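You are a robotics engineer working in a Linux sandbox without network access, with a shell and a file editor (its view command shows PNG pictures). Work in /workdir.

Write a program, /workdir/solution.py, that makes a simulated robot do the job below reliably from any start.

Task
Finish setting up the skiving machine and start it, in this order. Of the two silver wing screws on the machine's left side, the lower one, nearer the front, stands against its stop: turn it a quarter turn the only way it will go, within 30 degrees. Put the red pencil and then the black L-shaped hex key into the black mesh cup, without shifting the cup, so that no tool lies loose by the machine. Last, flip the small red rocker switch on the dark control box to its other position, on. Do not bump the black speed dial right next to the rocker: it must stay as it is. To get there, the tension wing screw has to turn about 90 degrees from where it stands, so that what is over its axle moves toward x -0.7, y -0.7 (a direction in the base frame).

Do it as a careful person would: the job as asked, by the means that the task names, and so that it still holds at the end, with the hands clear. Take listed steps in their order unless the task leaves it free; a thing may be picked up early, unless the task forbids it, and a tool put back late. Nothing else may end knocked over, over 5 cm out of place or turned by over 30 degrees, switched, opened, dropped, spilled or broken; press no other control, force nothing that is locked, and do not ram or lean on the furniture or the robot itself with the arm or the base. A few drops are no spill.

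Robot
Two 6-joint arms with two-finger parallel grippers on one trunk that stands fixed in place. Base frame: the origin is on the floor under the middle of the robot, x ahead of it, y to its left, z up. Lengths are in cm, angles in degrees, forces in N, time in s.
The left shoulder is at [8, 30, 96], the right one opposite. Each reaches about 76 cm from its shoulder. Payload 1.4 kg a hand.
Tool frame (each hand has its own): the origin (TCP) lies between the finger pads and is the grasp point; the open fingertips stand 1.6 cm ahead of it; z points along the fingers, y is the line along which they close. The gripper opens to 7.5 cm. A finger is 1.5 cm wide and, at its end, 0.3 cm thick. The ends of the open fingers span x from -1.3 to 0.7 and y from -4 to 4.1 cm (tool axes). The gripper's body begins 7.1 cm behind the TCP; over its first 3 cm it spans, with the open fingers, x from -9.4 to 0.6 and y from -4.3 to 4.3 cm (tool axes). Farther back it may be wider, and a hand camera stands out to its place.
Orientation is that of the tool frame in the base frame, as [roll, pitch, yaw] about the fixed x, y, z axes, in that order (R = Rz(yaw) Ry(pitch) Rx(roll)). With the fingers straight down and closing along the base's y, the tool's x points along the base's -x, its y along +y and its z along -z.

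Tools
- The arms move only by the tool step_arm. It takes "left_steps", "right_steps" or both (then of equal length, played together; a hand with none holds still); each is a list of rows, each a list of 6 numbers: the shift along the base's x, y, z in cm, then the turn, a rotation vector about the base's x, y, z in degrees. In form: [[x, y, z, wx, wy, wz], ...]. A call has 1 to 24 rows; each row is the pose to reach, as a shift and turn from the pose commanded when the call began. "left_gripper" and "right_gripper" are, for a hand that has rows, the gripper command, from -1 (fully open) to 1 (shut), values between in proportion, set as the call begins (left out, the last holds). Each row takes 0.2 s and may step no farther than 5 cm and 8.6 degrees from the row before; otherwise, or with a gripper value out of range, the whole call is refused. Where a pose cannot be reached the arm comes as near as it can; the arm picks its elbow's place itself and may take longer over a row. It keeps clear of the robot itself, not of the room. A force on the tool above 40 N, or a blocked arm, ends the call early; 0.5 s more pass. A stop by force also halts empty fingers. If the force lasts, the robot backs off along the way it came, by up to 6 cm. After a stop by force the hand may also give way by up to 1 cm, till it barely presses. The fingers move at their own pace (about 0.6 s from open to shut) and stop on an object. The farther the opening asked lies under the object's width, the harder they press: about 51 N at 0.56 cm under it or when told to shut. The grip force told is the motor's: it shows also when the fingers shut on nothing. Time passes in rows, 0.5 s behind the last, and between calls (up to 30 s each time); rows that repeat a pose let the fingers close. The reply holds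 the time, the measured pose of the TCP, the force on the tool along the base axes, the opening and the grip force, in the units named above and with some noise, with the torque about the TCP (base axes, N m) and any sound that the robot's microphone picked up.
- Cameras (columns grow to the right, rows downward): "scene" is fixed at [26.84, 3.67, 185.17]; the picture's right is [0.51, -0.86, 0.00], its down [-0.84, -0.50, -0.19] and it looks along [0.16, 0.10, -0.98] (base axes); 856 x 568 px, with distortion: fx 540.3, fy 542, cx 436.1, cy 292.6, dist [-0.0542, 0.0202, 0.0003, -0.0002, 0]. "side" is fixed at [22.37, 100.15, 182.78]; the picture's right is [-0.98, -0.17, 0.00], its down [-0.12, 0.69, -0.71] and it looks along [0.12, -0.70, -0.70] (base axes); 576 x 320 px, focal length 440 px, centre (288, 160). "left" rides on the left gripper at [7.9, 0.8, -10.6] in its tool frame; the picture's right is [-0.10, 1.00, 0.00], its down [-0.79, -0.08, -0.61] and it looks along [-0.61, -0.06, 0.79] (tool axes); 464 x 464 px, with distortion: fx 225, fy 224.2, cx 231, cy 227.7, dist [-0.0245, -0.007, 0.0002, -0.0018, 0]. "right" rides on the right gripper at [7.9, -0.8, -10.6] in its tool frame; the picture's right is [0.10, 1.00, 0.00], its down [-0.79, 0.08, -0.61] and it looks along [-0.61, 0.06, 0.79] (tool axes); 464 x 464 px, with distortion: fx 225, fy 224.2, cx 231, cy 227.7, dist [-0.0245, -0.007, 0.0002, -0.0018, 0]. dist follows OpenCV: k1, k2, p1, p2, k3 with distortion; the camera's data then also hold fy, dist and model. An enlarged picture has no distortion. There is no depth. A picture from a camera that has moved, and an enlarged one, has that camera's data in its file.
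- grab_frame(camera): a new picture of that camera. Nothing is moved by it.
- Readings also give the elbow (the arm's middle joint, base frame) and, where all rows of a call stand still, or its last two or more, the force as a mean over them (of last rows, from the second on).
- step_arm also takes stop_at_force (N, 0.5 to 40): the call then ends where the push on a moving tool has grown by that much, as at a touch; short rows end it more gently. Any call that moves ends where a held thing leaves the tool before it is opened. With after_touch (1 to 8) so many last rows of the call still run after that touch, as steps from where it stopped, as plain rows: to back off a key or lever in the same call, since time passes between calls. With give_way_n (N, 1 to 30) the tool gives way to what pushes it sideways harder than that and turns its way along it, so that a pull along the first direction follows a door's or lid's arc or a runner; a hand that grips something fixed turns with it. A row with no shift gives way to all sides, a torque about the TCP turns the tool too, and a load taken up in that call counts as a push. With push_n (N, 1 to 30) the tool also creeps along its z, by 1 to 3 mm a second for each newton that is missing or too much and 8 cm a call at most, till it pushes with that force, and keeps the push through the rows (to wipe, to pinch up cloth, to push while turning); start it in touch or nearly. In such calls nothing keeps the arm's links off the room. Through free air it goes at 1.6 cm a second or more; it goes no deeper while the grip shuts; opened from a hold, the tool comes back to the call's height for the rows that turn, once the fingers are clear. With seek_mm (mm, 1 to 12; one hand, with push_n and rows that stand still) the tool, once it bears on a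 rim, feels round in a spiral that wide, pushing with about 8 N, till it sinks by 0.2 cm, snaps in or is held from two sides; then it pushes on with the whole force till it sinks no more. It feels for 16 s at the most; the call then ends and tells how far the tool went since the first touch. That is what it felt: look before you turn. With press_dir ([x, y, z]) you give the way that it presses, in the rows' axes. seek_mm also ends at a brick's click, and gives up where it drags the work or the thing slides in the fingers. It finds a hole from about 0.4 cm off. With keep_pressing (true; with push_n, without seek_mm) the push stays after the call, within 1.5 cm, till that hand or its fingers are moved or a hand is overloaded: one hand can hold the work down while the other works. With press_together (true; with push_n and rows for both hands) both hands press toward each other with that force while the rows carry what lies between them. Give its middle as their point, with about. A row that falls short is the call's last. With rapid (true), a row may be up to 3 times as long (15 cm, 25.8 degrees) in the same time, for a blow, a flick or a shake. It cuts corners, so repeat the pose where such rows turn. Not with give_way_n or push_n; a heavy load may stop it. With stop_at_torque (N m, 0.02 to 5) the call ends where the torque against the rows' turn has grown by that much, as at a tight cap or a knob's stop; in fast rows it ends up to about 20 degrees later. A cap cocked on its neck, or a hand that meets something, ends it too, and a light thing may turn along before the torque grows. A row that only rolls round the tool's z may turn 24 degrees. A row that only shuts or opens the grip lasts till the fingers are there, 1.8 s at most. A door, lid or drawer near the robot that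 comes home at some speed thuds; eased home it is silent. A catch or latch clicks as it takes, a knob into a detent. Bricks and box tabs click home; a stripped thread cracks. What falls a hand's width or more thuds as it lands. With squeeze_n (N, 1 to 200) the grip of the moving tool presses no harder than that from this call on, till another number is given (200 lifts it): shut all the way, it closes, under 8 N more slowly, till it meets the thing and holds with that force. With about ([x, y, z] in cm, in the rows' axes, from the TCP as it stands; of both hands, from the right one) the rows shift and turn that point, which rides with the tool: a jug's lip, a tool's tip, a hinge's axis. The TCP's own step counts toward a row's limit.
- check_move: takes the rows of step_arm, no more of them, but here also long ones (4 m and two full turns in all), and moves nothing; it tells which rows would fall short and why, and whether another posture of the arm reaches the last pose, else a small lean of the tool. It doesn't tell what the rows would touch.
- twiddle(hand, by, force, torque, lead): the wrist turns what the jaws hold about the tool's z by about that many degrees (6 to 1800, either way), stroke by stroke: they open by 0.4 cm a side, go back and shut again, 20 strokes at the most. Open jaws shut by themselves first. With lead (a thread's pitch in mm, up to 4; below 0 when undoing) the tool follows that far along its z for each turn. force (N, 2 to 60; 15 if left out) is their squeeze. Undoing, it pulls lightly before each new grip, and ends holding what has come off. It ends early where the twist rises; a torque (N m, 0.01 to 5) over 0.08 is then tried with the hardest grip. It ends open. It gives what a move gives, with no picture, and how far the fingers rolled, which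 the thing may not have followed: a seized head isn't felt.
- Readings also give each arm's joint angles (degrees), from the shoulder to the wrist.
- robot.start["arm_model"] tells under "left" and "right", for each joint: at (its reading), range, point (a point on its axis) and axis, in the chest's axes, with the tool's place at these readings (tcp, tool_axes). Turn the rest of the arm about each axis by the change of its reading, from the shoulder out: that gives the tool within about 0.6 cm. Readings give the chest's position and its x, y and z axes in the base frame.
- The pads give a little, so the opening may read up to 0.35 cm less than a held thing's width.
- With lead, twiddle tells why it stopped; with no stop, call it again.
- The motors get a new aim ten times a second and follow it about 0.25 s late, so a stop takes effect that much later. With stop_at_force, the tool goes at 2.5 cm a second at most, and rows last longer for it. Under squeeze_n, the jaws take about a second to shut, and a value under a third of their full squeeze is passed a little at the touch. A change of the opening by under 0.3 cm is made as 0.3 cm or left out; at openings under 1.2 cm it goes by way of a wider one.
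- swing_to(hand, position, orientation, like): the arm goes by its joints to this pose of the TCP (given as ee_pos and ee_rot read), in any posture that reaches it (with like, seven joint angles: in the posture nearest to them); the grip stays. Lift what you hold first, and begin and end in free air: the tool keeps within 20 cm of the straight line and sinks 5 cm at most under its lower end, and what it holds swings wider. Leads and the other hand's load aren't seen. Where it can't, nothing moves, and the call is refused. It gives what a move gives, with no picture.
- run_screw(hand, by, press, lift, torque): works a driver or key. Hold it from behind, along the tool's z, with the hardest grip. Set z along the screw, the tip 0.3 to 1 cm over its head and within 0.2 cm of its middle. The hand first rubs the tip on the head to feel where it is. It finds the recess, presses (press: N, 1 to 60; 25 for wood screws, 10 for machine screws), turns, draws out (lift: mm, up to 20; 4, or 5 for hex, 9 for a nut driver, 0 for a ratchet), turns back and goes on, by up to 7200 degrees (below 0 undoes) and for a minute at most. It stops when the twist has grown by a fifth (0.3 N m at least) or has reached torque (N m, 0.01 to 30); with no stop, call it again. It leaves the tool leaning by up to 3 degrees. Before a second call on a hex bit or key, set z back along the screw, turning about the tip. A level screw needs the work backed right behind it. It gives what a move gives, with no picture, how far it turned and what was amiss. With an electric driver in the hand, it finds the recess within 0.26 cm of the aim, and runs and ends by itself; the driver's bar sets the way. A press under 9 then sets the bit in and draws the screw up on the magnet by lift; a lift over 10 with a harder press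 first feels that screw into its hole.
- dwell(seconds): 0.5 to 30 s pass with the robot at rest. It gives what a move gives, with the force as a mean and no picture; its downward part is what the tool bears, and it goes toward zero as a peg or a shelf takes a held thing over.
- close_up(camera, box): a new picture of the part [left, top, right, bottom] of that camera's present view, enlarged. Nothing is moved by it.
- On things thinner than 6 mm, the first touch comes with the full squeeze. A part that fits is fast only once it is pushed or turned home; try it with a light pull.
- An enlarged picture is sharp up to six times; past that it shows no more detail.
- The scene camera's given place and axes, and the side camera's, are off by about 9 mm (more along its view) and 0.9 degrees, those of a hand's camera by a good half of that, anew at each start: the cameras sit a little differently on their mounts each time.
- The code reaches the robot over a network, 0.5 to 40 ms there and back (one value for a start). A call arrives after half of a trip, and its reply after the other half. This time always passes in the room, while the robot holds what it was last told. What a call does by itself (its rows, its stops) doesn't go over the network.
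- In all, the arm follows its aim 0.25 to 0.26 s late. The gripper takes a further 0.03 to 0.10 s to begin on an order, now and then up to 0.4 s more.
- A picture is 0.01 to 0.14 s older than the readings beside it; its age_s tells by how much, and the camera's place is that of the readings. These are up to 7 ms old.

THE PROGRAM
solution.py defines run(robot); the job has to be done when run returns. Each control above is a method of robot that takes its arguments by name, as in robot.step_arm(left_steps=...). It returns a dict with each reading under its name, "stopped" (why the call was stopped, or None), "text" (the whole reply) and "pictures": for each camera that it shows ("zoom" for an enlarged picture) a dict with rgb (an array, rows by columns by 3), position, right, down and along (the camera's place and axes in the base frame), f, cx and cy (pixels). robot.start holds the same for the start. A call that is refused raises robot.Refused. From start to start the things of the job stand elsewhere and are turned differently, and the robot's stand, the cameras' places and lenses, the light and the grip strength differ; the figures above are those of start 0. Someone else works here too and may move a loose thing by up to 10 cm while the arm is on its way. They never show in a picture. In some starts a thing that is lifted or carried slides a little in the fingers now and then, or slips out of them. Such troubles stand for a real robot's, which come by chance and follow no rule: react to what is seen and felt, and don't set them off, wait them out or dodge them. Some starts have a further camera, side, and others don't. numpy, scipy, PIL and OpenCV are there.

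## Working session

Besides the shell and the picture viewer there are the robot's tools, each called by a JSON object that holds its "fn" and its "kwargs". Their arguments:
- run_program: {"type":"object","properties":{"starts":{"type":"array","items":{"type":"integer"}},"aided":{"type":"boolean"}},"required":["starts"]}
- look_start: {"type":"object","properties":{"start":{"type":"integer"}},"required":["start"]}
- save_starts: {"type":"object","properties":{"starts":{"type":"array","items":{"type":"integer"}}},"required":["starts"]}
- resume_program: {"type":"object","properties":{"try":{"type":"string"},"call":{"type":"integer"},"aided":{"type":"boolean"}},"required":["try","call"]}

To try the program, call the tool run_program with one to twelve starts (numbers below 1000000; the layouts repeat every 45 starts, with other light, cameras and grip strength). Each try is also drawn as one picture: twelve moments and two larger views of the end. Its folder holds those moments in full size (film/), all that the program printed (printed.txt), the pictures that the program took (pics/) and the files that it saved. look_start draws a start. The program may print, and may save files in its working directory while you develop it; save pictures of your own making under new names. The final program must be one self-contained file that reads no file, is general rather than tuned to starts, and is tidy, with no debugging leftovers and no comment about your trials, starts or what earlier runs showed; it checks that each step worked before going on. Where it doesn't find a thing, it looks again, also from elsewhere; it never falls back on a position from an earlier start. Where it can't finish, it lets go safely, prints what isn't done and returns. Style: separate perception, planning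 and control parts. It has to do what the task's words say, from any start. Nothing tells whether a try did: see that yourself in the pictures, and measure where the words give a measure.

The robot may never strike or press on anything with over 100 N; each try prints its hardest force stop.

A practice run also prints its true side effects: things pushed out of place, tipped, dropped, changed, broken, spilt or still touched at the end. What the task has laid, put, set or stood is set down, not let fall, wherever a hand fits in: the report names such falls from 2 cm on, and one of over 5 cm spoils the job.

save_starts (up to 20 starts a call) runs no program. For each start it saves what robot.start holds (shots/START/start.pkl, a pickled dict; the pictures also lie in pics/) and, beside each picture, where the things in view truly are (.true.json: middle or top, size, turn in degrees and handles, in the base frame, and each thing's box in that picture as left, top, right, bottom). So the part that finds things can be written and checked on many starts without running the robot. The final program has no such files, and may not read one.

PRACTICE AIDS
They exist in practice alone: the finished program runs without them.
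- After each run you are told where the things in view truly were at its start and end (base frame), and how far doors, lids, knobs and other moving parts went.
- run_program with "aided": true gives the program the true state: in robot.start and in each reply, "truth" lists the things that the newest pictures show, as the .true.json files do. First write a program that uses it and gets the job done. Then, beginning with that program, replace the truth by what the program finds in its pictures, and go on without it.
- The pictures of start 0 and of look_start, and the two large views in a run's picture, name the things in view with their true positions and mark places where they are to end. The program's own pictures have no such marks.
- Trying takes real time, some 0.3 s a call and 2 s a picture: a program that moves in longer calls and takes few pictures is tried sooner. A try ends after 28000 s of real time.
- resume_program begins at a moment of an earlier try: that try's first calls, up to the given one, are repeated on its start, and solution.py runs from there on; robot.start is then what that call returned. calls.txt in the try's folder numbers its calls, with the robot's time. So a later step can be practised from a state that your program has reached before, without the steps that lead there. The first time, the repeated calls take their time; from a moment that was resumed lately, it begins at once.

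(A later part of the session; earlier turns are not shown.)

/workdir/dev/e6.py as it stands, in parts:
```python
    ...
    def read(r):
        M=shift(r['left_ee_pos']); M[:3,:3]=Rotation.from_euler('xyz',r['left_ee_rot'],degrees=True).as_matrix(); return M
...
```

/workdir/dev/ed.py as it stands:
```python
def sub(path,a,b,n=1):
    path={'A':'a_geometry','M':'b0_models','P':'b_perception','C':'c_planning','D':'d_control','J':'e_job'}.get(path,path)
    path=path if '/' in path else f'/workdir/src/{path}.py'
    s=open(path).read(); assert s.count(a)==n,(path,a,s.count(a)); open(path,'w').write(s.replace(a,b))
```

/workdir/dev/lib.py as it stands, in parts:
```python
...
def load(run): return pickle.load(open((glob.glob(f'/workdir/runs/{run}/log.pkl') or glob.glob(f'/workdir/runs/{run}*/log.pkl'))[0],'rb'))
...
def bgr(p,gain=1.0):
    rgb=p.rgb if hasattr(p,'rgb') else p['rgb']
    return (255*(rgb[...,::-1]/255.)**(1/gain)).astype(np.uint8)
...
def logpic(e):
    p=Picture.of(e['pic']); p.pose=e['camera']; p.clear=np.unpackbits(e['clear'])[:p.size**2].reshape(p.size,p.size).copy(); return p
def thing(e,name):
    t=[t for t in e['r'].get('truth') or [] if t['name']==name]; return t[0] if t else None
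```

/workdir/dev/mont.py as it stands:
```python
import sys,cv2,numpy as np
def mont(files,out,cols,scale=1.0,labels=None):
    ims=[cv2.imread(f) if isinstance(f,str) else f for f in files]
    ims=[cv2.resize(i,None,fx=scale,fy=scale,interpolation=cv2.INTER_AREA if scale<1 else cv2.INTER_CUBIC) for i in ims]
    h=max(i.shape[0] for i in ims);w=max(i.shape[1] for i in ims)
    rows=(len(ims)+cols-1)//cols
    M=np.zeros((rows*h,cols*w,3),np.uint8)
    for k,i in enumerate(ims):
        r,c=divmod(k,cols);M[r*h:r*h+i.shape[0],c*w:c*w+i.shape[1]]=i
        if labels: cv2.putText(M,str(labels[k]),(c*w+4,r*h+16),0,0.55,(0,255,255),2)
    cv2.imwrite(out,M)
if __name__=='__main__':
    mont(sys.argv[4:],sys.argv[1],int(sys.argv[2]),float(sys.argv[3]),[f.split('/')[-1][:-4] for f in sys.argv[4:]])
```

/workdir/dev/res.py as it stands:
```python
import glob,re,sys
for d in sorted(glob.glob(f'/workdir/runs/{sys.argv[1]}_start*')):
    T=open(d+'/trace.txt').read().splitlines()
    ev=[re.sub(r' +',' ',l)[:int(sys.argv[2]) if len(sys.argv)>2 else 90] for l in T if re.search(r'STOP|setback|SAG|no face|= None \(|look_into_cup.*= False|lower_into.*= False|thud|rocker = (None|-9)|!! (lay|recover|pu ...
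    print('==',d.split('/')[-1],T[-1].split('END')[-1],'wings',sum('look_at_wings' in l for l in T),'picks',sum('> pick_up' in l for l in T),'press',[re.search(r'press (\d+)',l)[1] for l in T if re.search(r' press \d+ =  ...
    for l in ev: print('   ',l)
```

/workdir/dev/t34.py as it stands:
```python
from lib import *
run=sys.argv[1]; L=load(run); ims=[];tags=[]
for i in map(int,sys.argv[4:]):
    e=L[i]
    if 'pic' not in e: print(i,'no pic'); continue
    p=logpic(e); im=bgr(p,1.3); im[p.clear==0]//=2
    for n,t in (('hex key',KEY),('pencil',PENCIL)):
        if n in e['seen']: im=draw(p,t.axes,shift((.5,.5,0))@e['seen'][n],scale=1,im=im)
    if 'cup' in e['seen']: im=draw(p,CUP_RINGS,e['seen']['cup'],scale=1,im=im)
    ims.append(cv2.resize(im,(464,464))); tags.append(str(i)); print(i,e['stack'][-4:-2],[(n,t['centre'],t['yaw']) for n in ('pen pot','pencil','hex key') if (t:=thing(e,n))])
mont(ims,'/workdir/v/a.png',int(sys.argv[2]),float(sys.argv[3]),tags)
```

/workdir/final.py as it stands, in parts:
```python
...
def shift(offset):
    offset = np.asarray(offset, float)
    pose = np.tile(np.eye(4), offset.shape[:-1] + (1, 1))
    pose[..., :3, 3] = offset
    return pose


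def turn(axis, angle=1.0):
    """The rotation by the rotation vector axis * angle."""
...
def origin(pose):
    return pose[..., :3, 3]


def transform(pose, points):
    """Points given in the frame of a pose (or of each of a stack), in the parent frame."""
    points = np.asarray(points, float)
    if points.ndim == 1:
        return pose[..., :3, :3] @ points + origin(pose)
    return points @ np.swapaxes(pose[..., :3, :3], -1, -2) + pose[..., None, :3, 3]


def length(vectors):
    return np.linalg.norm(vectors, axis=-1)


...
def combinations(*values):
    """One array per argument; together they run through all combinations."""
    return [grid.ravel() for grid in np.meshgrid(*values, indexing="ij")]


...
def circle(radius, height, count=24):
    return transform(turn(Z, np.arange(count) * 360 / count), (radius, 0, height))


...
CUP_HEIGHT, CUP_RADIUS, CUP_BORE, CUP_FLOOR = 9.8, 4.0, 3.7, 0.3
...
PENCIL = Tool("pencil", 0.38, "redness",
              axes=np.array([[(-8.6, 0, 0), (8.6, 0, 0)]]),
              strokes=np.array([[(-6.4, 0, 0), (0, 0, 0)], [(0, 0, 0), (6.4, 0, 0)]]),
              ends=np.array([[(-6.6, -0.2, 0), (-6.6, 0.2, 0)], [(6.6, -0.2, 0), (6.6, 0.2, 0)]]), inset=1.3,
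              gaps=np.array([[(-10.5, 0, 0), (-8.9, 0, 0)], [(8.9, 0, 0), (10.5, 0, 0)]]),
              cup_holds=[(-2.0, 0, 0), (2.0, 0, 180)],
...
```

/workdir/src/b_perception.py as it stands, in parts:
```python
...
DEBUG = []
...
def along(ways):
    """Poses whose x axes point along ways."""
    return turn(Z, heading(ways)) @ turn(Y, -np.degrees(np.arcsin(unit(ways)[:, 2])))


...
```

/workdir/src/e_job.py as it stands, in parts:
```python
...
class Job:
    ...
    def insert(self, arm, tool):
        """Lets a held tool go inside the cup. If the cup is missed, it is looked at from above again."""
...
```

```bash
cd /workdir && python3 dev/res.py 041 100 | grep -v SAG | awk '/start77/{skip=1;print;next} /^==/{skip=0} !skip' ; echo; sed -n '/put_away pencil/,$p' runs/041_start77/trace.txt | cut -c1-240 | head -75
```

```text
== 041_start67  cpu 42 t 488.1 wings 2 picks 3 press ['3']
    87 spot L cup = None (36/0.53) T[50.4, 26.5, 82.9] 153.0 0 
    241 look_at_rocker = -9 (16.89 0.13) T[60.4, 21.8, 83.1] 8.9
== 041_start69  cpu 49 t 433.4 wings 2 picks 2 press ['3']
    194 lower_into_cup R hex key = False ((11/0.69 [ 0.1 -0.2 -0.3]) (11/0.46 [ 0.1 -0.1 -0.4])) T[44.0,
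== 041_start71  cpu 54 t 497.5 wings 2 picks 3 press []
== 041_start72  cpu 48 t 449.1 wings 2 picks 2 press ['3']
== 041_start73  cpu 50 t 472.4 wings 3 picks 2 press ['5']
    39 STOP stopped in row 5 (left hand): the held thing left the tool; the commanded pose is now the me
    42 !! ratchet stopped in row 5 (left hand): the held thing left the tool; the commanded pose is now 
    127 spot L pencil = None (0.25) T[48.1, 3.8, 78.4] -107.0 0 [78.0, 78.8]
== 041_start74  cpu 47 t 438.0 wings 2 picks 2 press ['3']
== 041_start75  cpu 76 t 757.9 wings 2 picks 8 press ['3']
    87 spot L pencil = None (0.58) T[36.7, 26.9, 78.4] 52.0 0 [78.0, 78.8]
    102 setback the pencil is not where it was
    162 setback the right hand has no room at the hex key
    175 setback the right hand has no room at the hex key
    193 STOP stopped in row 8 (left hand): the held thing left the tool; the commanded pose is now the m
    194 setback the hex key is not between the fingers
    213 STOP stopped in row 8 (left hand): the held thing left the tool; the commanded pose is now the m
    214 setback the hex key is not between the fingers
    307 look_into_cup hex key = False (0.76 0.48 0.84 0.59 0.87 0.71 0.82 0.71 0.84 0.63 0.85 0.61) [-1.
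    316 spot L hex key = None (0.57 0.49) T[52.6, 15.4, 82.2] -7.0 128 [78.2, 86.2]
    319 spot L hex key = None (0.59 0.40) T[52.6, 15.4, 82.2] -7.0 128 [78.2, 86.2]
    323 spot L hex key = None (0.39 0.39) T[52.6, 15.4, 82.2] -7.0 128 [78.2, 86.2]
    326 spot L hex key = None (0.61 0.74) T[52.6, 15.4, 82.2] -7.0 128 [78.2, 86.2]
    328 spot L hex key = None (0.44) T[52.6, 15.4, 82.2] -7.0 128 [78.2, 86.2]
    331 spot L hex key = None (0.66 0.60) T[52.6, 15.4, 82.2] -7.0 128 [78.2, 86.2]
    334 spot L hex key = None (0.33) T[52.6, 15.4, 82.2] -7.0 128 [78.2, 86.2]
    337 spot L hex key = None (0.48) T[52.6, 15.4, 82.2] -7.0 128 [78.2, 86.2]
    342 spot R hex key = None (0.44) T[52.6, 15.4, 82.2] -7.0 128 [78.2, 86.2]
    346 spot L hex key = None (0.35) T[52.6, 15.4, 82.2] -7.0 128 [78.2, 86.2]
    348 spot L hex key = None (0.40) T[52.6, 15.4, 82.2] -7.0 128 [78.2, 86.2]
    350 spot L hex key = None (0.57) T[52.6, 15.4, 82.2] -7.0 128 [78.2, 86.2]
    352 spot L hex key = None (0.27) T[52.6, 15.4, 82.2] -7.0 128 [78.2, 86.2]
    355 spot L hex key = None (0.46) T[52.6, 15.4, 82.2] -7.0 128 [78.2, 86.2]
    360 spot R hex key = None (0.53) T[52.6, 15.4, 82.2] -7.0 128 [78.2, 86.2]
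    365 spot L hex key = None (0.65 0.39) T[52.6, 15.4, 82.2] -7.0 128 [78.2, 86.2]
    367 spot L hex key = None (0.32) T[52.6, 15.4, 82.2] -7.0 128 [78.2, 86.2]
    369 spot L hex key = None (0.54) T[52.6, 15.4, 82.2] -7.0 128 [78.2, 86.2]
    372 spot L hex key = None (0.56) T[52.6, 15.4, 82.2] -7.0 128 [78.2, 86.2]
    376 spot L hex key = None (0.63 0.68) T[52.6, 15.4, 82.2] -7.0 128 [78.2, 86.2]
    381 spot R hex key = None (0.57) T[52.6, 15.4, 82.2] -7.0 128 [78.2, 86.2]
== 041_start76  cpu 33 t 346.9 wings 2 picks 2 press ['3']
== 041_start77  cpu 77 t 852.1 wings 2 picks 3 press []
== 041_start78  cpu 52 t 577.3 wings 2 picks 2 press ['5']
    84 spot L cup = None (28/0.42) T[59.8, 2.5, 82.9] 18.0 0 
    96 spot R pencil = None (0.04) T[42.1, 27.4, 78.4] 121.0 0 [78.0, 78.8]
    99 spot R pencil = None (0.14) T[42.1, 27.4, 78.4] 121.0 0 [78.0, 78.8]
    103 spot R pencil = None (0.05 0.42) T[42.1, 27.4, 78.4] 121.0 0 [78.0, 78.8]
    154 spot L hex key = None (0.54) T[35.6, 11.9, 78.2] -80.0 0 [78.0, 78.5]
    156 spot L hex key = None (0.30) T[35.6, 11.9, 78.2] -80.0 0 [78.0, 78.5]
    180 spot L cup = None (39/0.43 43/0.47) T[59.8, 2.5, 82.9] 18.0 0 
    222 look_into_cup hex key = False (0.92 0.47 0.92 0.52 0.92 0.72 0.90 0.38 0.88 0.44 0.87 0.51) [-0.
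    225 spot L hex key = None (0.04 0.52) T[59.4, 2.7, 82.4] -13.0 124 [78.3, 86.5]
    228 spot L hex key = None (0.04 0.48) T[59.4, 2.7, 82.4] -13.0 124 [78.3, 86.5]
    232 spot L hex key = None (0.16 0.36) T[59.4, 2.7, 82.4] -13.0 124 [78.3, 86.5]
    234 spot L hex key = None (0.37) T[59.4, 2.7, 82.4] -13.0 124 [78.3, 86.5]
    236 spot L hex key = None (0.38) T[59.4, 2.7, 82.4] -13.0 124 [78.3, 86.5]
    238 spot L hex key = None (0.60) T[59.4, 2.7, 82.4] -13.0 124 [78.3, 86.5]
    241 spot L hex key = None (0.34) T[59.4, 2.7, 82.4] -13.0 124 [78.3, 86.5]
    245 spot L hex key = None (0.56) T[59.4, 2.7, 82.4] -13.0 124 [78.3, 86.5]
    248 spot R hex key = None (0.43) T[59.4, 2.7, 82.4] -13.0 124 [78.3, 86.5]
    251 spot L hex key = None (0.38) T[59.4, 2.7, 82.4] -13.0 124 [78.3, 86.5]
    253 spot L hex key = None (0.46) T[59.4, 2.7, 82.4] -13.0 124 [78.3, 86.5]
    260 spot L hex key = None (0.46 0.42) T[59.4, 2.7, 82.4] -13.0 124 [78.3, 86.5]
    263 spot L hex key = None (0.70 0.37) T[59.4, 2.7, 82.4] -13.0 124 [78.3, 86.5]
    267 spot L hex key = None (0.48 0.39) T[59.4, 2.7, 82.4] -13.0 124 [78.3, 86.5]
    269 spot L hex key = None (0.41) T[59.4, 2.7, 82.4] -13.0 124 [78.3, 86.5]
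    274 spot L hex key = None (0.46) T[59.4, 2.7, 82.4] -13.0 124 [78.3, 86.5]
    279 spot R hex key = None (0.48) T[59.4, 2.7, 82.4] -13.0 124 [78.3, 86.5]
    283 spot L hex key = None (0.15) T[59.4, 2.7, 82.4] -13.0 124 [78.3, 86.5]
    285 spot L hex key = None (0.42) T[59.4, 2.7, 82.4] -13.0 124 [78.3, 86.5]
    287 spot L hex key = None (0.60) T[59.4, 2.7, 82.4] -13.0 124 [78.3, 86.5]
    291 spot L hex key = None (0.41) T[59.4, 2.7, 82.4] -13.0 124 [78.3, 86.5]
    296 spot L hex key = None (0.71 0.71) T[59.4, 2.7, 82.4] -13.0 124 [78.3, 86.5]
    300 spot R hex key = None (0.57) T[59.4, 2.7, 82.4] -13.0 124 [78.3, 86.5]
== 041_start79  cpu 53 t 488.7 wings 2 picks 3 press ['5']
== 041_start80  cpu 80 t 626.6 wings 2 picks 8 press ['3']
    176 setback the hex key is not where it was
    193 spot R hex key = None (0.72 0.38) T[25.6, -11.7, 78.2] -38.0 0 [78.0, 78.5]
    193 setback the hex key is not where it was
    207 spot R hex key = None (0.73 0.39) T[25.6, -11.7, 78.2] -38.0 0 [78.0, 78.5]
    207 setback the hex key is not where it was
    221 setback the right hand has no room at the hex key
    237 STOP right hand out of reach, approached as far as the arm can: row 5 (row 5: the arm would meet
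    238 STOP right hand out of reach, approached as far as the arm can: row 3 (row 3: the arm would meet
    239 STOP right hand out of reach, approached as far as the arm can: row 3 (row 3: the arm would meet
    240 STOP right hand out of reach, approached as far as the arm can: row 3 (row 3: the arm would meet
    241 STOP right hand out of reach, approached as far as the arm can: row 1 (row 1: the arm would meet
    242 setback the hex key is not between the fingers

87  > put_away pencil
90   spot L pencil = <[26.  25.5 78.4] 118> (0.96 0.99) T[25.9, 26.2, 78.4] 117.0 0 [78.0, 78.8]
92   spot L pencil = <[26.1 25.5 78.4] 117> (0.99) T[25.9, 26.2, 78.4] 117.0 0 [78.0, 78.8]
94   spot L cup = <[45.  12.3 78.8] 0> (72/0.80) T[45.0, 12.6, 82.9] -173.0 0 
94   plan_handling pencil = (L [-2.  0.  0. 20.  0.  0.] None 0.04) 
94   > pick_up L pencil [-2.  0.  0. 20.  0.  0.]
97    spot L pencil = <[25.8 25.7 78.4] 117> (0.99) T[25.9, 26.2, 78.4] 117.0 0 [78.0, 78.8]
99    spot L pencil = <[25.9 25.6 78.4] 117> (0.99) T[25.9, 26.2, 78.4] 117.0 0 [78.0, 78.8]
101    come_down L <[27.  23.3 79.4] 117> = None <[27.  23.4 80. ] 117> aim-[ 0.  -0.1 -0.1] w3.3 F[ 0.7  0.  -0.2]
103    measure_load L pencil = 0.66  ((0.70 0.74) (0.00 0.74)) T[25.7, 26.1, 78.4] 117.0 1 [78.0, 78.8] <[26.9 23.4 79.9] 117> aim-[ 0.2 -0.  -0.7] w0.61 F[-2.8  0.6  6.3]
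105    measure_load L pencil = 0.00  ((0.00 0.69)) T[25.9, 26.0, 91.0] 117.0 4 [90.6, 91.5] <[27.  23.4 92.7] 117> aim-[ 0.  -0.1  0.4] w0.61 F[ 0.5  0.4 -2.4]
105   > insert L pencil
109    spot L cup = <[44.6 12.  78.5] 0> (60/0.66) T[45.0, 12.6, 82.9] -173.0 0 
109     insertion (<[42.9 13.6 91.1] -148> 11.24 0.01) dip 15.0 gap 0.6
116     measure_load L pencil = 0.00  ((0.00 0.82)) T[44.0, 13.1, 99.6] -79.0 99 [91.1, 108.1] <[ 42.8  13.5 102.6] -149> aim-[ 0.1  0.1 -0.2] w0.58 F[ 2.2 -0.7  2.7]
123    lower_into_cup L pencil = True ((13/0.81 [ 0.  -0.1  0.1]) (13/0.54 [ 0.2 -0.2 -0.2]) (20/0.69 [ 0.6 -0.1 -0.1])) T[44.1, 13.2, 88.3] -79.0 99 [79.8, 96.8] T[45.0, 12.6, 82.9] -173.0 0 
130    spot L cup = <[44.8 12.2 78.7] 0> (68/0.74) T[45.0, 12.6, 82.9] -173.0 0 
134    spot L cup = <[44.5 11.9 78.5] 0> (70/0.77) T[45.0, 12.6, 82.9] -173.0 0 
139    spot L cup = <[44.9 11.9 78.6] 0> (79/0.88) T[45.0, 12.6, 82.9] -173.0 0 
143    spot L cup = <[44.9 11.8 78.4] 0> (56/0.64) T[45.0, 12.6, 82.9] -173.0 0 
147    spot L cup = <[44.6 12.1 78.5] 0> (69/0.73) T[45.0, 12.6, 82.9] -173.0 0 
151    spot L cup = <[44.9 12.  78.9] 0> (65/0.76) T[45.0, 12.6, 82.9] -173.0 0 
152   look_into_cup pencil = False (0.81 0.49 0.44 0.50 0.44 0.41) () T[42.2, 13.9, 86.8] -44.0 103 [78.3, 95.2] T[45.0, 12.6, 82.9] -173.0 0 
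156   spot L pencil = <[63.3  4.3 78.4] -27> (0.20 0.92 0.77) T[42.2, 13.9, 86.8] -44.0 103 [78.3, 95.2]
160   spot L pencil = None (0.06 0.30) T[42.2, 13.9, 86.8] -44.0 103 [78.3, 95.2]
163   spot L pencil = None (0.01 0.45) T[42.2, 13.9, 86.8] -44.0 103 [78.3, 95.2]
166   spot L pencil = None (0.01 0.29) T[42.2, 13.9, 86.8] -44.0 103 [78.3, 95.2]
169   spot L pencil = <[53.4 10.1 78.4] 166> (0.76 0.88) T[42.2, 13.9, 86.8] -44.0 103 [78.3, 95.2]
172   spot L pencil = None (0.13 0.41) T[42.2, 13.9, 86.8] -44.0 103 [78.3, 95.2]
176   spot L pencil = <[42.7 20.1 78.4] -83> (0.07 0.91 0.91) T[42.2, 13.9, 86.8] -44.0 103 [78.3, 95.2]
180   spot L pencil = None (0.10 0.72 0.73) T[42.2, 13.9, 86.8] -44.0 103 [78.3, 95.2]
185   spot L pencil = <[46.8  4.4 78.4] 73> (0.01 0.86 0.85) T[43.5, 13.1, 85.5] -19.0 113 [78.2, 92.7]
189   spot L pencil = <[40.4 11.  78.4] -4> (0.09 0.99 0.99) T[43.5, 13.1, 85.5] -19.0 113 [78.2, 92.7]
193   spot L pencil = None (0.10 0.70 0.68) T[43.5, 13.1, 85.5] -19.0 113 [78.2, 92.7]
196   spot L pencil = <[ 38.6 -20.3  78.4] 47> (0.80 0.92) T[43.5, 13.1, 85.5] -19.0 113 [78.2, 92.7]
201   spot R pencil = <[48.7 19.2 78.4] 85> (0.07 0.90 0.83) T[43.5, 13.1, 85.5] -19.0 113 [78.2, 92.7]
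206   spot L pencil = None (0.17 0.61 0.59) T[43.5, 13.1, 85.5] -19.0 113 [78.2, 92.7]
209   spot L pencil = None (0.12 0.39) T[43.5, 13.1, 85.5] -19.0 113 [78.2, 92.7]
213   spot L pencil = None (0.18 0.47) T[43.5, 13.1, 85.5] -19.0 113 [78.2, 92.7]
216   spot L pencil = <[43.2 13.6 78.4] -33> (0.79 0.81) T[43.5, 13.1, 85.5] -19.0 113 [78.2, 92.7]
219   spot L pencil = None (0.06 0.45) T[43.5, 13.1, 85.5] -19.0 113 [78.2, 92.7]
222   spot L pencil = None (0.20 0.34) T[43.5, 13.1, 85.5] -19.0 113 [78.2, 92.7]
227   spot L pencil = <[43.   6.2 78.4] -144> (0.11 0.91 0.93) T[43.5, 13.1, 85.5] -19.0 113 [78.2, 92.7]
231   spot L pencil = <[42.1 11.4 78.4] 172> (0.20 0.89 0.91) T[43.5, 13.0, 85.5] -17.0 113 [78.2, 92.8]
235   spot L pencil = None (0.24 0.69 0.68) T[43.5, 13.0, 85.5] -17.0 113 [78.2, 92.8]
238   spot L pencil = None (0.17) T[43.5, 13.0, 85.5] -17.0 113 [78.2, 92.8]
243   spot L pencil = <[41.9 11.7 78.4] -12> (0.89 0.89) T[43.5, 13.0, 85.5] -17.0 113 [78.2, 92.8]
248   spot L pencil = <[ 40.5 -18.9  78.4] -136> (0.10 0.89 0.91) T[43.5, 13.0, 85.5] -17.0 113 [78.2, 92.8]
252   spot R pencil = None (0.18) T[43.5, 13.0, 85.5] -17.0 113 [78.2, 92.8]
255   spot R pencil = None (0.11 0.17) T[43.5, 13.0, 85.5] -17.0 113 [78.2, 92.8]
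259   spot R pencil = None (0.06) T[43.5, 13.0, 85.5] -17.0 113 [78.2, 92.8]
261   spot R pencil = None (0.38) T[43.5, 13.0, 85.5] -17.0 113 [78.2, 92.8]
264   spot L pencil = None (0.45) T[43.5, 13.0, 85.5] -17.0 113 [78.2, 92.8]
266   spot L pencil = None (0.34) T[43.5, 13.0, 85.5] -17.0 113 [78.2, 92.8]
269   spot L pencil = <[44.6 16.8 78.4] 121> (0.83 0.84) T[43.5, 13.0, 85.5] -17.0 113 [78.2, 92.8]
274   spot L pencil = <[ 40.2 -18.1  78.4] 42> (0.16 0.84 0.84) T[43.5, 13.0, 85.5] -17.0 113 [78.2, 92.8]
278   spot R pencil = None (0.09) T[43.5, 13.0, 85.5] -17.0 113 [78.2, 92.8]
281   spot R pencil = None (0.12) T[43.5, 13.0, 85.5] -17.0 113 [78.2, 92.8]
284   spot R pencil = None (0.06) T[43.5, 13.0, 85.5] -17.0 113 [78.2, 92.8]
287   spot L pencil = None (0.27) T[43.5, 13.0, 85.5] -17.0 113 [78.2, 92.8]
290   spot L pencil = None (0.41) T[43.5, 13.0, 85.5] -17.0 113 [78.2, 92.8]
295   spot R pencil = None (0.34) T[43.5, 13.0, 85.5] -17.0 113 [78.2, 92.8]
301   spot L pencil = None (0.70 0.68) T[43.5, 13.0, 85.5] -17.0 113 [78.2, 92.8]
304   spot L pencil = <[46.7  1.8 78.4] 76> (0.84 0.87) T[43.5, 13.0, 85.5] -17.0 113 [78.2, 92.8]
307   spot L pencil = None (0.09 0.38) T[43.5, 13.0, 85.5] -17.0 113 [78.2, 92.8]
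311   spot L pencil = <[48.7 17.7 78.4] -95> (0.13 0.80 0.82) T[43.5, 13.0, 85.5] -17.0 113 [78.2, 92.8]
315   spot L pencil = None (0.10 0.71 0.68) T[43.5, 13.0, 85.5] -17.0 113 [78.2, 92.8]
319   spot L pencil = None (0.10 0.71 0.67) T[43.5, 13.0, 85.5] -17.0 113 [78.2, 92.8]
322   spot L pencil = <[41.5  9.8 78.4] 3> (0.96 0.97) T[43.5, 13.0, 85.5] -17.0 113 [78.2, 92.8]
326   spot L pencil = <[ 40.8 -19.5  78.4] -131> (0.15 0.68 0.86) T[43.5, 13.0, 85.5] -17.0 113 [78.2, 92.8]
331   spot R pencil = None (0.07) T[43.5, 13.0, 85.5] -17.0 113 [78.2, 92.8]
334   spot R pencil = None (0.07) T[43.5, 13.0, 85.5] -17.0 113 [78.2, 92.8]
338   spot R pencil = None (0.07) T[43.5, 13.0, 85.5] -17.0 113 [78.2, 92.8]
341   spot L pencil = None (0.28) T[43.5, 13.0, 85.5] -17.0 113 [78.2, 92.8]
346   spot L pencil = <[32.9  8.1 78.4] 5> (0.96 0.97) T[43.5, 13.0, 85.5] -17.0 113 [78.2, 92.8]
```

```bash
cd /workdir && sed -n '/put_away pencil/,$p' runs/041_start77/trace.txt | cut -c1-230 | sed -n '76,$p' | grep -v "= None (" | head -40; python3 dev/t34.py 041_start77 4 0.85 131 135 140 144 148 152 188 189 2>&1 | cut -c1-200
```

```text
357   spot L pencil = <[ 37.9 -19.8  78.4] -132> (0.08 0.79 0.92) T[43.5, 13.0, 85.5] -17.0 113 [78.2, 92.8]
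364  > put_away hex key
369   spot L hex key = <[26.7  8.5 78.2] -2> (0.94 0.96) T[26.6, 10.5, 78.2] -3.0 0 [78.0, 78.5]
371   spot L hex key = <[26.3  8.2 78.2] -3> (0.96) T[26.6, 10.5, 78.2] -3.0 0 [78.0, 78.5]
373   spot L cup = <[44.9 12.2 78.7] 0> (71/0.79) T[44.9, 12.6, 82.9] -172.0 0 
373   plan_handling hex key = (L [  0.   0. 180.   0.   0.   0.] <[34.  15.4 78.2] -125> 2.76) 
373   > pick_up L hex key [  0.   0. 180.   0.   0.   0.]
375    spot L hex key = <[26.4  8.  78.2] -2> (0.98) T[26.6, 10.5, 78.2] -3.0 0 [78.0, 78.5]
377    spot L hex key = <[26.4  8.  78.2] -3> (0.91) T[26.6, 10.5, 78.2] -3.0 0 [78.0, 78.5]
379    come_down L <[26.4  8.  79.5] 177> = None <[26.5  7.9 80.1] 177> aim-[-0.1  0.1 -0.1] w3.2 F[ 1.9 -1.   1.1]
381    measure_load L hex key = 0.00  ((-2.00 0.00) (-15.00 0.00)) T[26.6, 9.8, 78.3] -4.0 0 [78.0, 78.5] <[26.6  7.6 80. ] 177> aim-[-0.2  0.4 -0.7] w0.46 F[-0.3 -0.3  4.8]
383    measure_load L hex key = 0.00  ((-2.00 0.00) (-15.00 0.00)) T[26.3, 10.0, 91.0] -3.0 2 [90.6, 91.4] <[26.2  8.1 92.8] 177> aim-[ 0.2 -0.   0.4] w0.46 F[ 0.1 -0.4 -2. ]
383   > lay_down L hex key <[34.  15.4 78.2] -125>
388    come_down L <[34.  15.4 79.5] 55> = None <[33.8 15.3 79.8] 56> aim-[ 0.1  0.  -0.1] w0.46 F[ 0.8 -2.2  1.7]
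395   spot L hex key = <[34.  15.4 78.2] -124> (0.98) T[35.1, 15.1, 78.2] -125.0 0 [78.0, 78.5]
397   spot L cup = <[44.6 12.  78.6] 0> (67/0.74) T[44.9, 12.6, 82.9] -172.0 0 
397   plan_handling hex key = (L [-3.5  0.   0.  30.   0.   0. ] None 0.50) 
397   > pick_up L hex key [-3.5  0.   0.  30.   0.   0. ]
400    spot L hex key = <[34.1 15.7 78.2] -124> (0.99) T[35.1, 15.1, 78.2] -125.0 0 [78.0, 78.5]
402    spot L hex key = <[34.2 15.7 78.2] -124> (0.99) T[35.1, 15.1, 78.2] -125.0 0 [78.0, 78.5]
405    come_down L <[36.6 19.2 79.3] -124> = None <[36.6 19.2 80.1] -124> aim-[-0.3  0.1  0. ] w3.18 F[ 2.1  0.7 -0.2]
407    measure_load L hex key = 0.04  ((-0.05 0.95) (0.00 0.95)) T[35.2, 14.9, 78.3] -125.0 0 [78.0, 78.5] <[36.7 19.1 80.1] -124> aim-[-0.3  0.2 -0.6] w0.43 F[2.7 0.3 2.4]
409    measure_load L hex key = 0.06  ((0.50 0.98)) T[34.8, 15.1, 90.4] -125.0 1 [90.1, 90.7] <[36.2 19.3 92.3] -123> aim-[0.1 0.1 0.7] w0.43 F[-0.9 -0.1 -2. ]
409   > insert L hex key
420    !! insert the cup is not where it was
420   setback the cup is not where it was
420   > recover L hex key
420    > lay_down L hex key <[34.2 15.7 78.2] -124>
425     come_down L <[36.6 19.2 79.3] -124> = None <[36.8 19.2 80.2] -124> aim-[-0.2  0.  -0. ] w0.43 F[-2.3  0.1  0.5]
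431   spot L hex key = <[34.5 15.3 78.2] -123> (0.99) T[35.5, 15.0, 78.2] -125.0 0 [78.0, 78.5]
498   !! put_away the cup is nowhere to be seen
502  END cpu 77 t 852.1
131 no pic
135 no pic
140 no pic
144 no pic
148 no pic
152 no pic
188 ['spot', 'look'] [('pen pot', [44.9, 12.6, 82.9], -172.0), ('pencil', [43.5, 13.1, 85.5], -19.0), ('hex key', [26.6, 10.5, 78.2], -3.0)]
189 no pic
```

View /workdir/v/a.png

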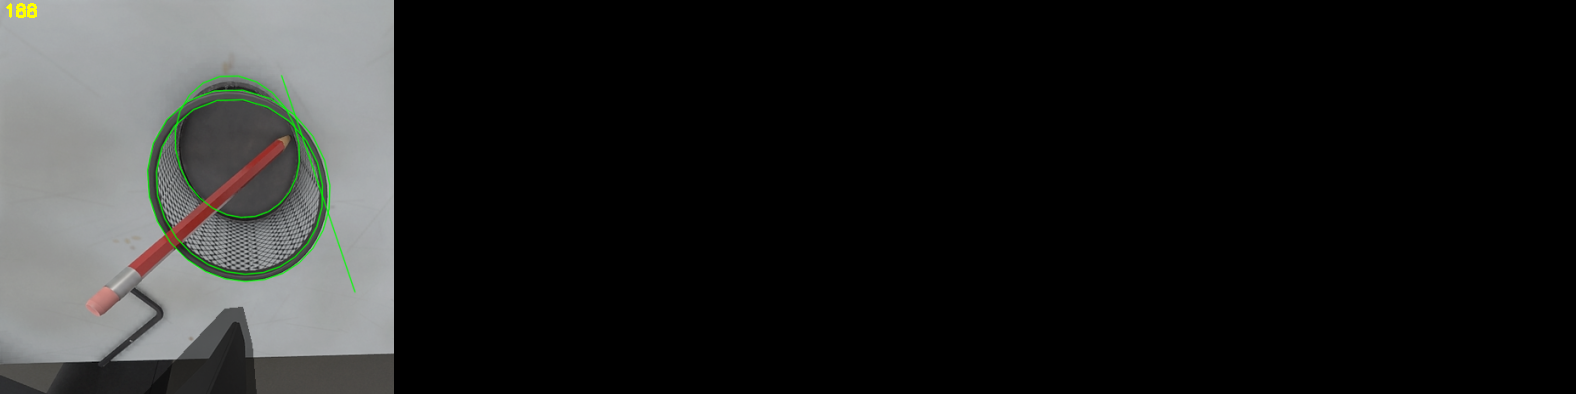

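```bash
cd /workdir && cat > dev/t65.py <<'EOF'
from lib import *
ims=[];tags=[]
for run,lo in (('041_start77',120),('041_start75',270),('041_start78',195)):
    L=load(run)
    I=[i for i,e in enumerate(L) if 'pic' in e and e['stack'][-2]=='look_into_cup' and i>lo][:6]
    print(run,I)
    for i in I:
        p=logpic(L[i]); im=bgr(p,1.3); ims.append(cv2.resize(im,(464,464))); tags.append(f'{run[-2:]}:{i}')
mont(ims,'/workdir/v/a.png',6,0.62,tags)
L=load('041_start77')
for i in range(396,422):
    e=L[i]
    if 'pic' in e: print(i,e['stack'][-4:-1],[(n,t['centre'],t.get('tilt')) for n in ('pen pot','pencil') if (t:=thing(e,n))])
EOF
python3 dev/t65.py
```

```text
041_start77 []
041_start75 []
041_start78 []Traceback (most recent call last):
  File "/workdir/dev/t65.py", line 9, in <module>
    mont(ims,'/workdir/v/a.png',6,0.62,tags)
    ~~~~^^^^^^^^^^^^^^^^^^^^^^^^^^^^^^^^^^^^
  File "/workdir/dev/mont.py", line 5, in mont
    h=max(i.shape[0] for i in ims);w=max(i.shape[1] for i in ims)
ValueError: max() iterable argument is empty
```

View /workdir/v/a.png

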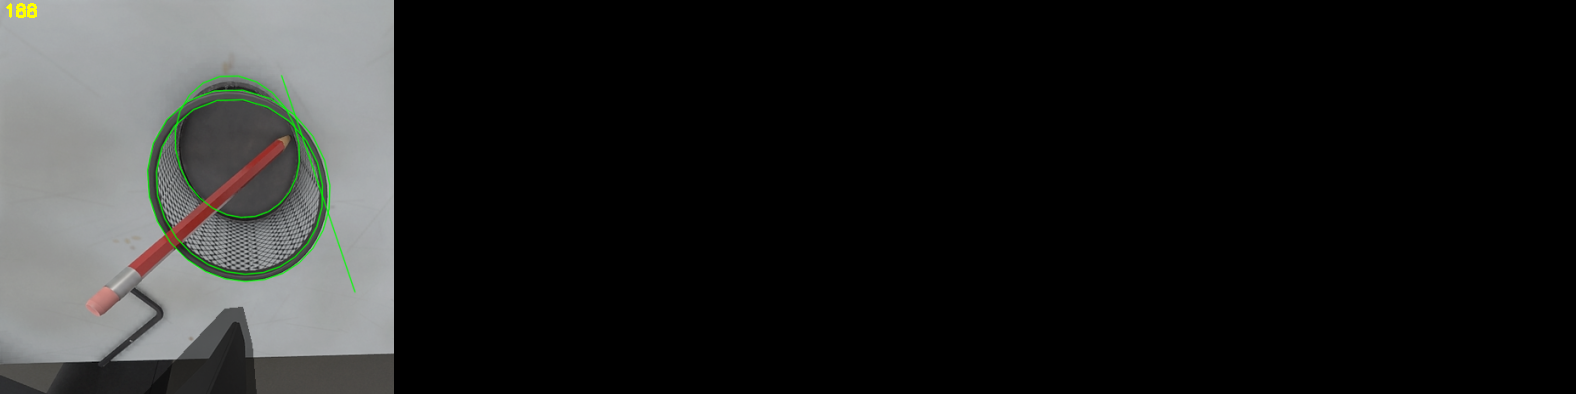

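```bash
cd /workdir && sed -i "s/e\['stack'\]\[-2\]=='look_into_cup'/'look_into_cup' in e['stack'] and 'inspect' not in e['stack']/" dev/t65.py && python3 dev/t65.py
```

```text
041_start77 [130, 134, 139, 143, 147, 151]
041_start75 [287, 291, 295, 299, 303, 306]
041_start78 [203, 206, 209, 213, 217, 221]
396 ['spot', 'look', 'look'] [('pen pot', [44.9, 12.6, 82.9], 0), ('pencil', [43.5, 13.0, 85.5], 113)]
399 ['spot', 'look', 'look'] [('pen pot', [43.0, 13.7, 83.4], 9), ('pencil', [42.0, 15.3, 85.7], 121)]
401 ['spot', 'look', 'look'] [('pen pot', [40.7, 11.2, 82.0], 90), ('pencil', [43.3, 27.1, 78.4], 18)]
406 ['pick_up', 'look_at_load', 'look'] [('pen pot', [40.4, 11.1, 82.0], 90), ('pencil', [43.3, 27.1, 78.4], 18)]
408 ['pick_up', 'look_at_load', 'look'] [('pen pot', [40.4, 11.1, 82.0], 90), ('pencil', [43.3, 27.1, 78.4], 18)]
412 ['spot', 'look', 'look'] [('pen pot', [40.4, 11.1, 82.0], 90), ('pencil', [43.3, 27.1, 78.4], 18)]
413 ['spot', 'look', 'look'] [('pen pot', [40.4, 11.1, 82.0], 90), ('pencil', [43.3, 27.1, 78.4], 18)]
415 ['spot', 'look', 'look'] [('pen pot', [40.4, 11.1, 82.0], 90), ('pencil', [43.3, 27.1, 78.4], 18)]
416 ['spot', 'look', 'look'] [('pen pot', [40.4, 11.1, 82.0], 90), ('pencil', [43.3, 27.1, 78.4], 18)]
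418 ['spot', 'look', 'look'] [('pen pot', [40.4, 11.1, 82.0], 90), ('pencil', [43.3, 27.1, 78.4], 18)]
419 ['spot', 'look', 'look'] [('pen pot', [40.4, 11.1, 82.0], 90), ('pencil', [43.3, 27.1, 78.4], 18)]
```

View /workdir/v/a.png

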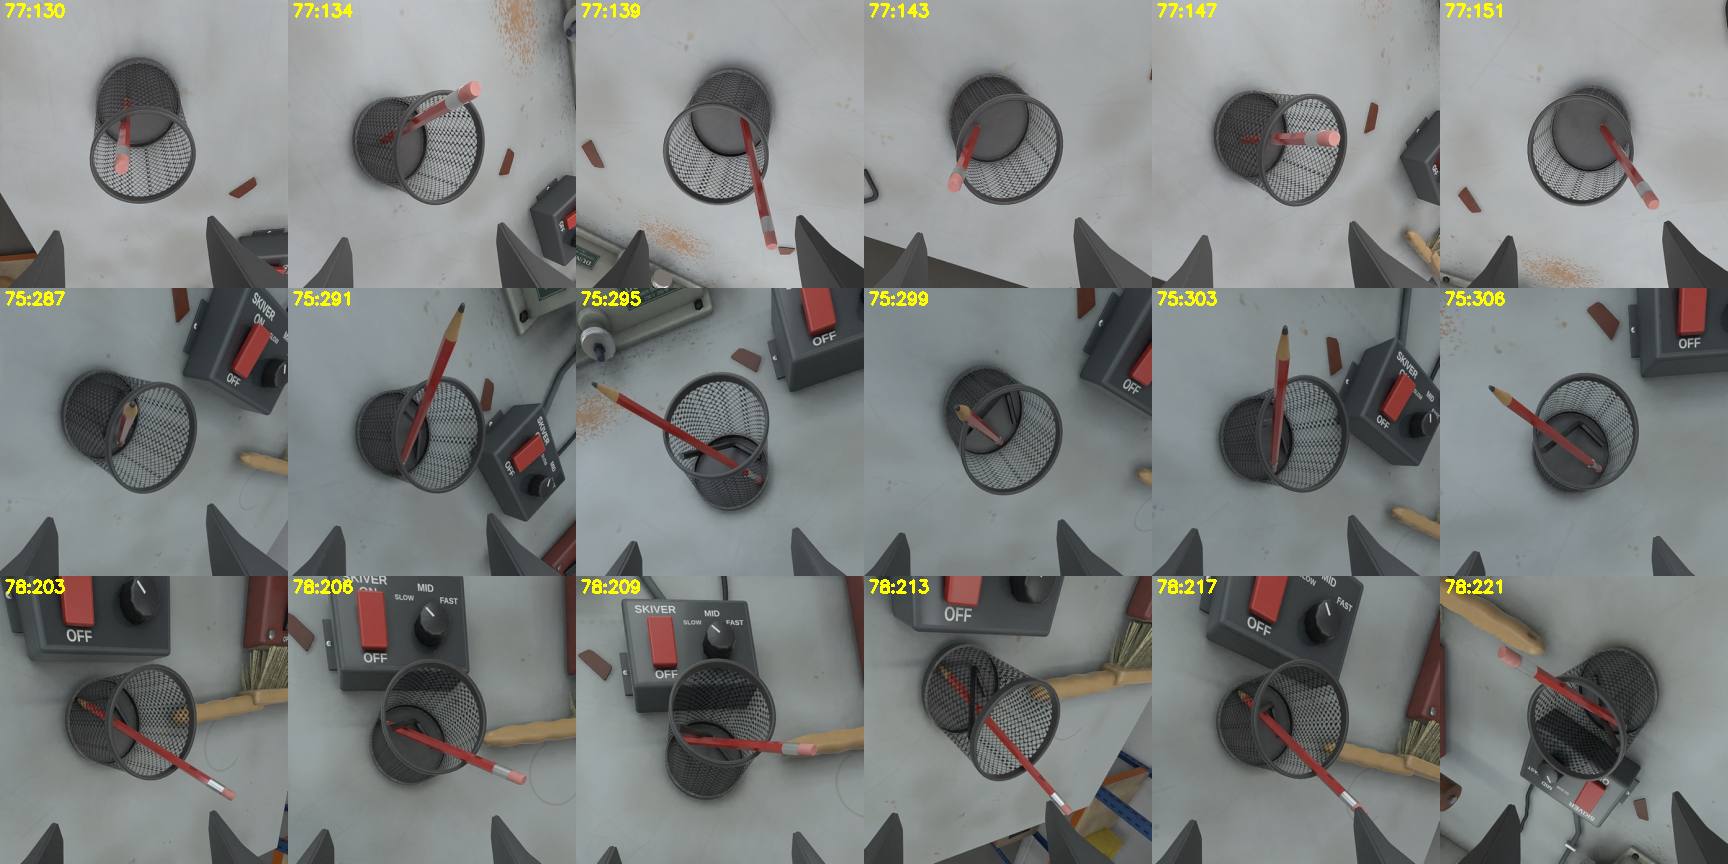

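```bash
cd /workdir && cp -r src /tmp/src_041 && python3 - <<'EOF'
import sys; sys.path.insert(0,'/workdir/dev')
from ed import sub
sub('P','''    Left to itself a pencil lies straight across the cup, so such poses are preferred.
    """
    foot_side, askew = combinations(np.arange(0, 360, 3), np.arange(-140, 141, 7))
    reach = CUP_BORE - PENCIL.radius
    feet = transform(turn(Z, foot_side), (reach, 0, CUP_FLOOR + 0.2))
    ways = transform(turn(Z, foot_side + 180 + askew), (reach, 0, CUP_HEIGHT)) - feet
    poses = shift(feet) @ along(ways) @ shift(PENCIL.axes[0, 1])
''','''    Its foot may stand anywhere on the floor, but mostly slides straight across the cup, so such poses are preferred.
    """
    reach, floor = CUP_BORE - PENCIL.radius, CUP_FLOOR + 0.2
    feet = np.vstack([circle(share * reach, floor, count) for share, count in ((1, 52), (0.7, 24), (0.45, 14), (0.2, 6))])
    leans = shift(feet) @ along((reach, 0, CUP_HEIGHT) - feet) @ shift(PENCIL.axes[0, 1])
    rim_side, index = combinations(np.arange(0, 360, 3), np.arange(len(feet)))
    poses, oddness = turn(Z, rim_side) @ leans[index], length(feet[index] - (-reach, 0, floor)) / 40
''')
sub('P','''np.argmax(scores - np.abs(askew) / 700)''','''np.argmax(scores - oddness)''')
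EOF
cat > dev/t66.py <<'EOF'
from lib import *
_o={}; exec(''.join(open(f).read() for f in sorted(glob.glob('/tmp/src_041/*.py'))),_o)
for d in sorted(glob.glob(f'/workdir/runs/{sys.argv[1]}_start*')):
    L=pickle.load(open(d+'/log.pkl','rb'))
    I=[i for i,e in enumerate(L) if 'pic' in e and 'look_into_cup' in e['stack'] and 'inspect' not in e['stack']]
    groups=[]
    for i in I:
        if groups and i-groups[-1][-1]<14: groups[-1].append(i)
        else: groups.append([i])
    out=[]
    for g in groups:
        g=g[:2]; views=[(logpic(L[i]),L[i]['seen']['cup']) for i in g]
        P,C=thing(L[g[-1]],'pencil'),thing(L[g[-1]],'pen pot')
        if not P or not C: continue
        true=np.array(P['centre'])-(*C['centre'][:2],78)
        s=''
        for f,D in ((_o['find_leaning_pencil'],_o['DEBUG']),(find_leaning_pencil,DEBUG)):
            p=f(views); s+=f"{D[-1]:.2f}/"+('-' if p is None else f'{length(origin(p)-true):.1f}')+' '
        out.append(s)
    print(d[-11:],' | '.join(out),flush=True)
EOF
python3 dev/t66.py 041 > /tmp/a.txt & python3 dev/t66.py 040 > /tmp/b.txt; wait; cat /tmp/a.txt /tmp/b.txt
```

```text
041_start67 0.96/0.1 0.95/0.1  | 0.91/0.1 0.93/0.1 
041_start69 0.91/0.3 0.90/0.2  | 0.92/0.5 0.92/0.4 
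041_start71 0.89/0.2 0.88/0.1  | 0.93/0.2 0.93/0.3 
041_start72 0.78/0.3 0.79/0.4  | 0.85/0.1 0.85/0.1 
041_start73 0.86/0.6 0.89/0.6  | 0.93/0.4 0.93/0.4 
041_start74 0.97/0.1 0.96/0.1  | 0.91/0.1 0.91/0.1 
041_start75 0.89/0.1 0.92/0.1  | 0.84/0.1 0.84/0.1 
041_start76 0.95/0.3 0.95/0.3  | 0.87/0.2 0.87/0.1 
041_start77 0.49/- 0.69/0.1 
041_start78 0.93/0.3 0.93/0.3  | 0.92/0.3 0.93/0.3 
041_start79 0.91/0.3 0.91/0.3  | 0.92/0.1 0.92/0.2 
041_start80 0.96/0.3 0.96/0.3  | 0.87/0.4 0.90/0.6 
040_start55 0.92/0.1 0.92/0.2  | 0.93/0.2 0.93/0.3 
040_start56 0.87/0.3 0.88/0.3  | 0.80/0.3 0.80/0.3 
040_start58 0.59/1.1 0.66/0.1  | 0.80/0.2 0.73/0.2 
040_start59 0.95/0.2 0.95/0.2  | 0.91/0.3 0.91/0.2 
040_start60 0.92/0.4 0.92/0.4  | 0.86/0.4 0.87/0.5 
040_start61 0.88/0.3 0.88/0.3  | 0.90/0.3 0.90/0.3 
040_start62 0.91/0.0 0.91/0.2  | 0.89/0.3 0.88/0.1 
040_start64 0.92/0.3 0.92/0.3  | 0.90/0.3 0.91/0.2 
040_start65 0.95/0.2 0.95/0.2  | 0.87/0.5 0.87/0.3 
040_start66 0.92/0.2 0.92/0.2  | 0.90/0.2 0.90/0.1 
040_start67 
040_start68 0.92/0.2 0.92/0.2  | 0.87/0.4 0.88/0.4 
```

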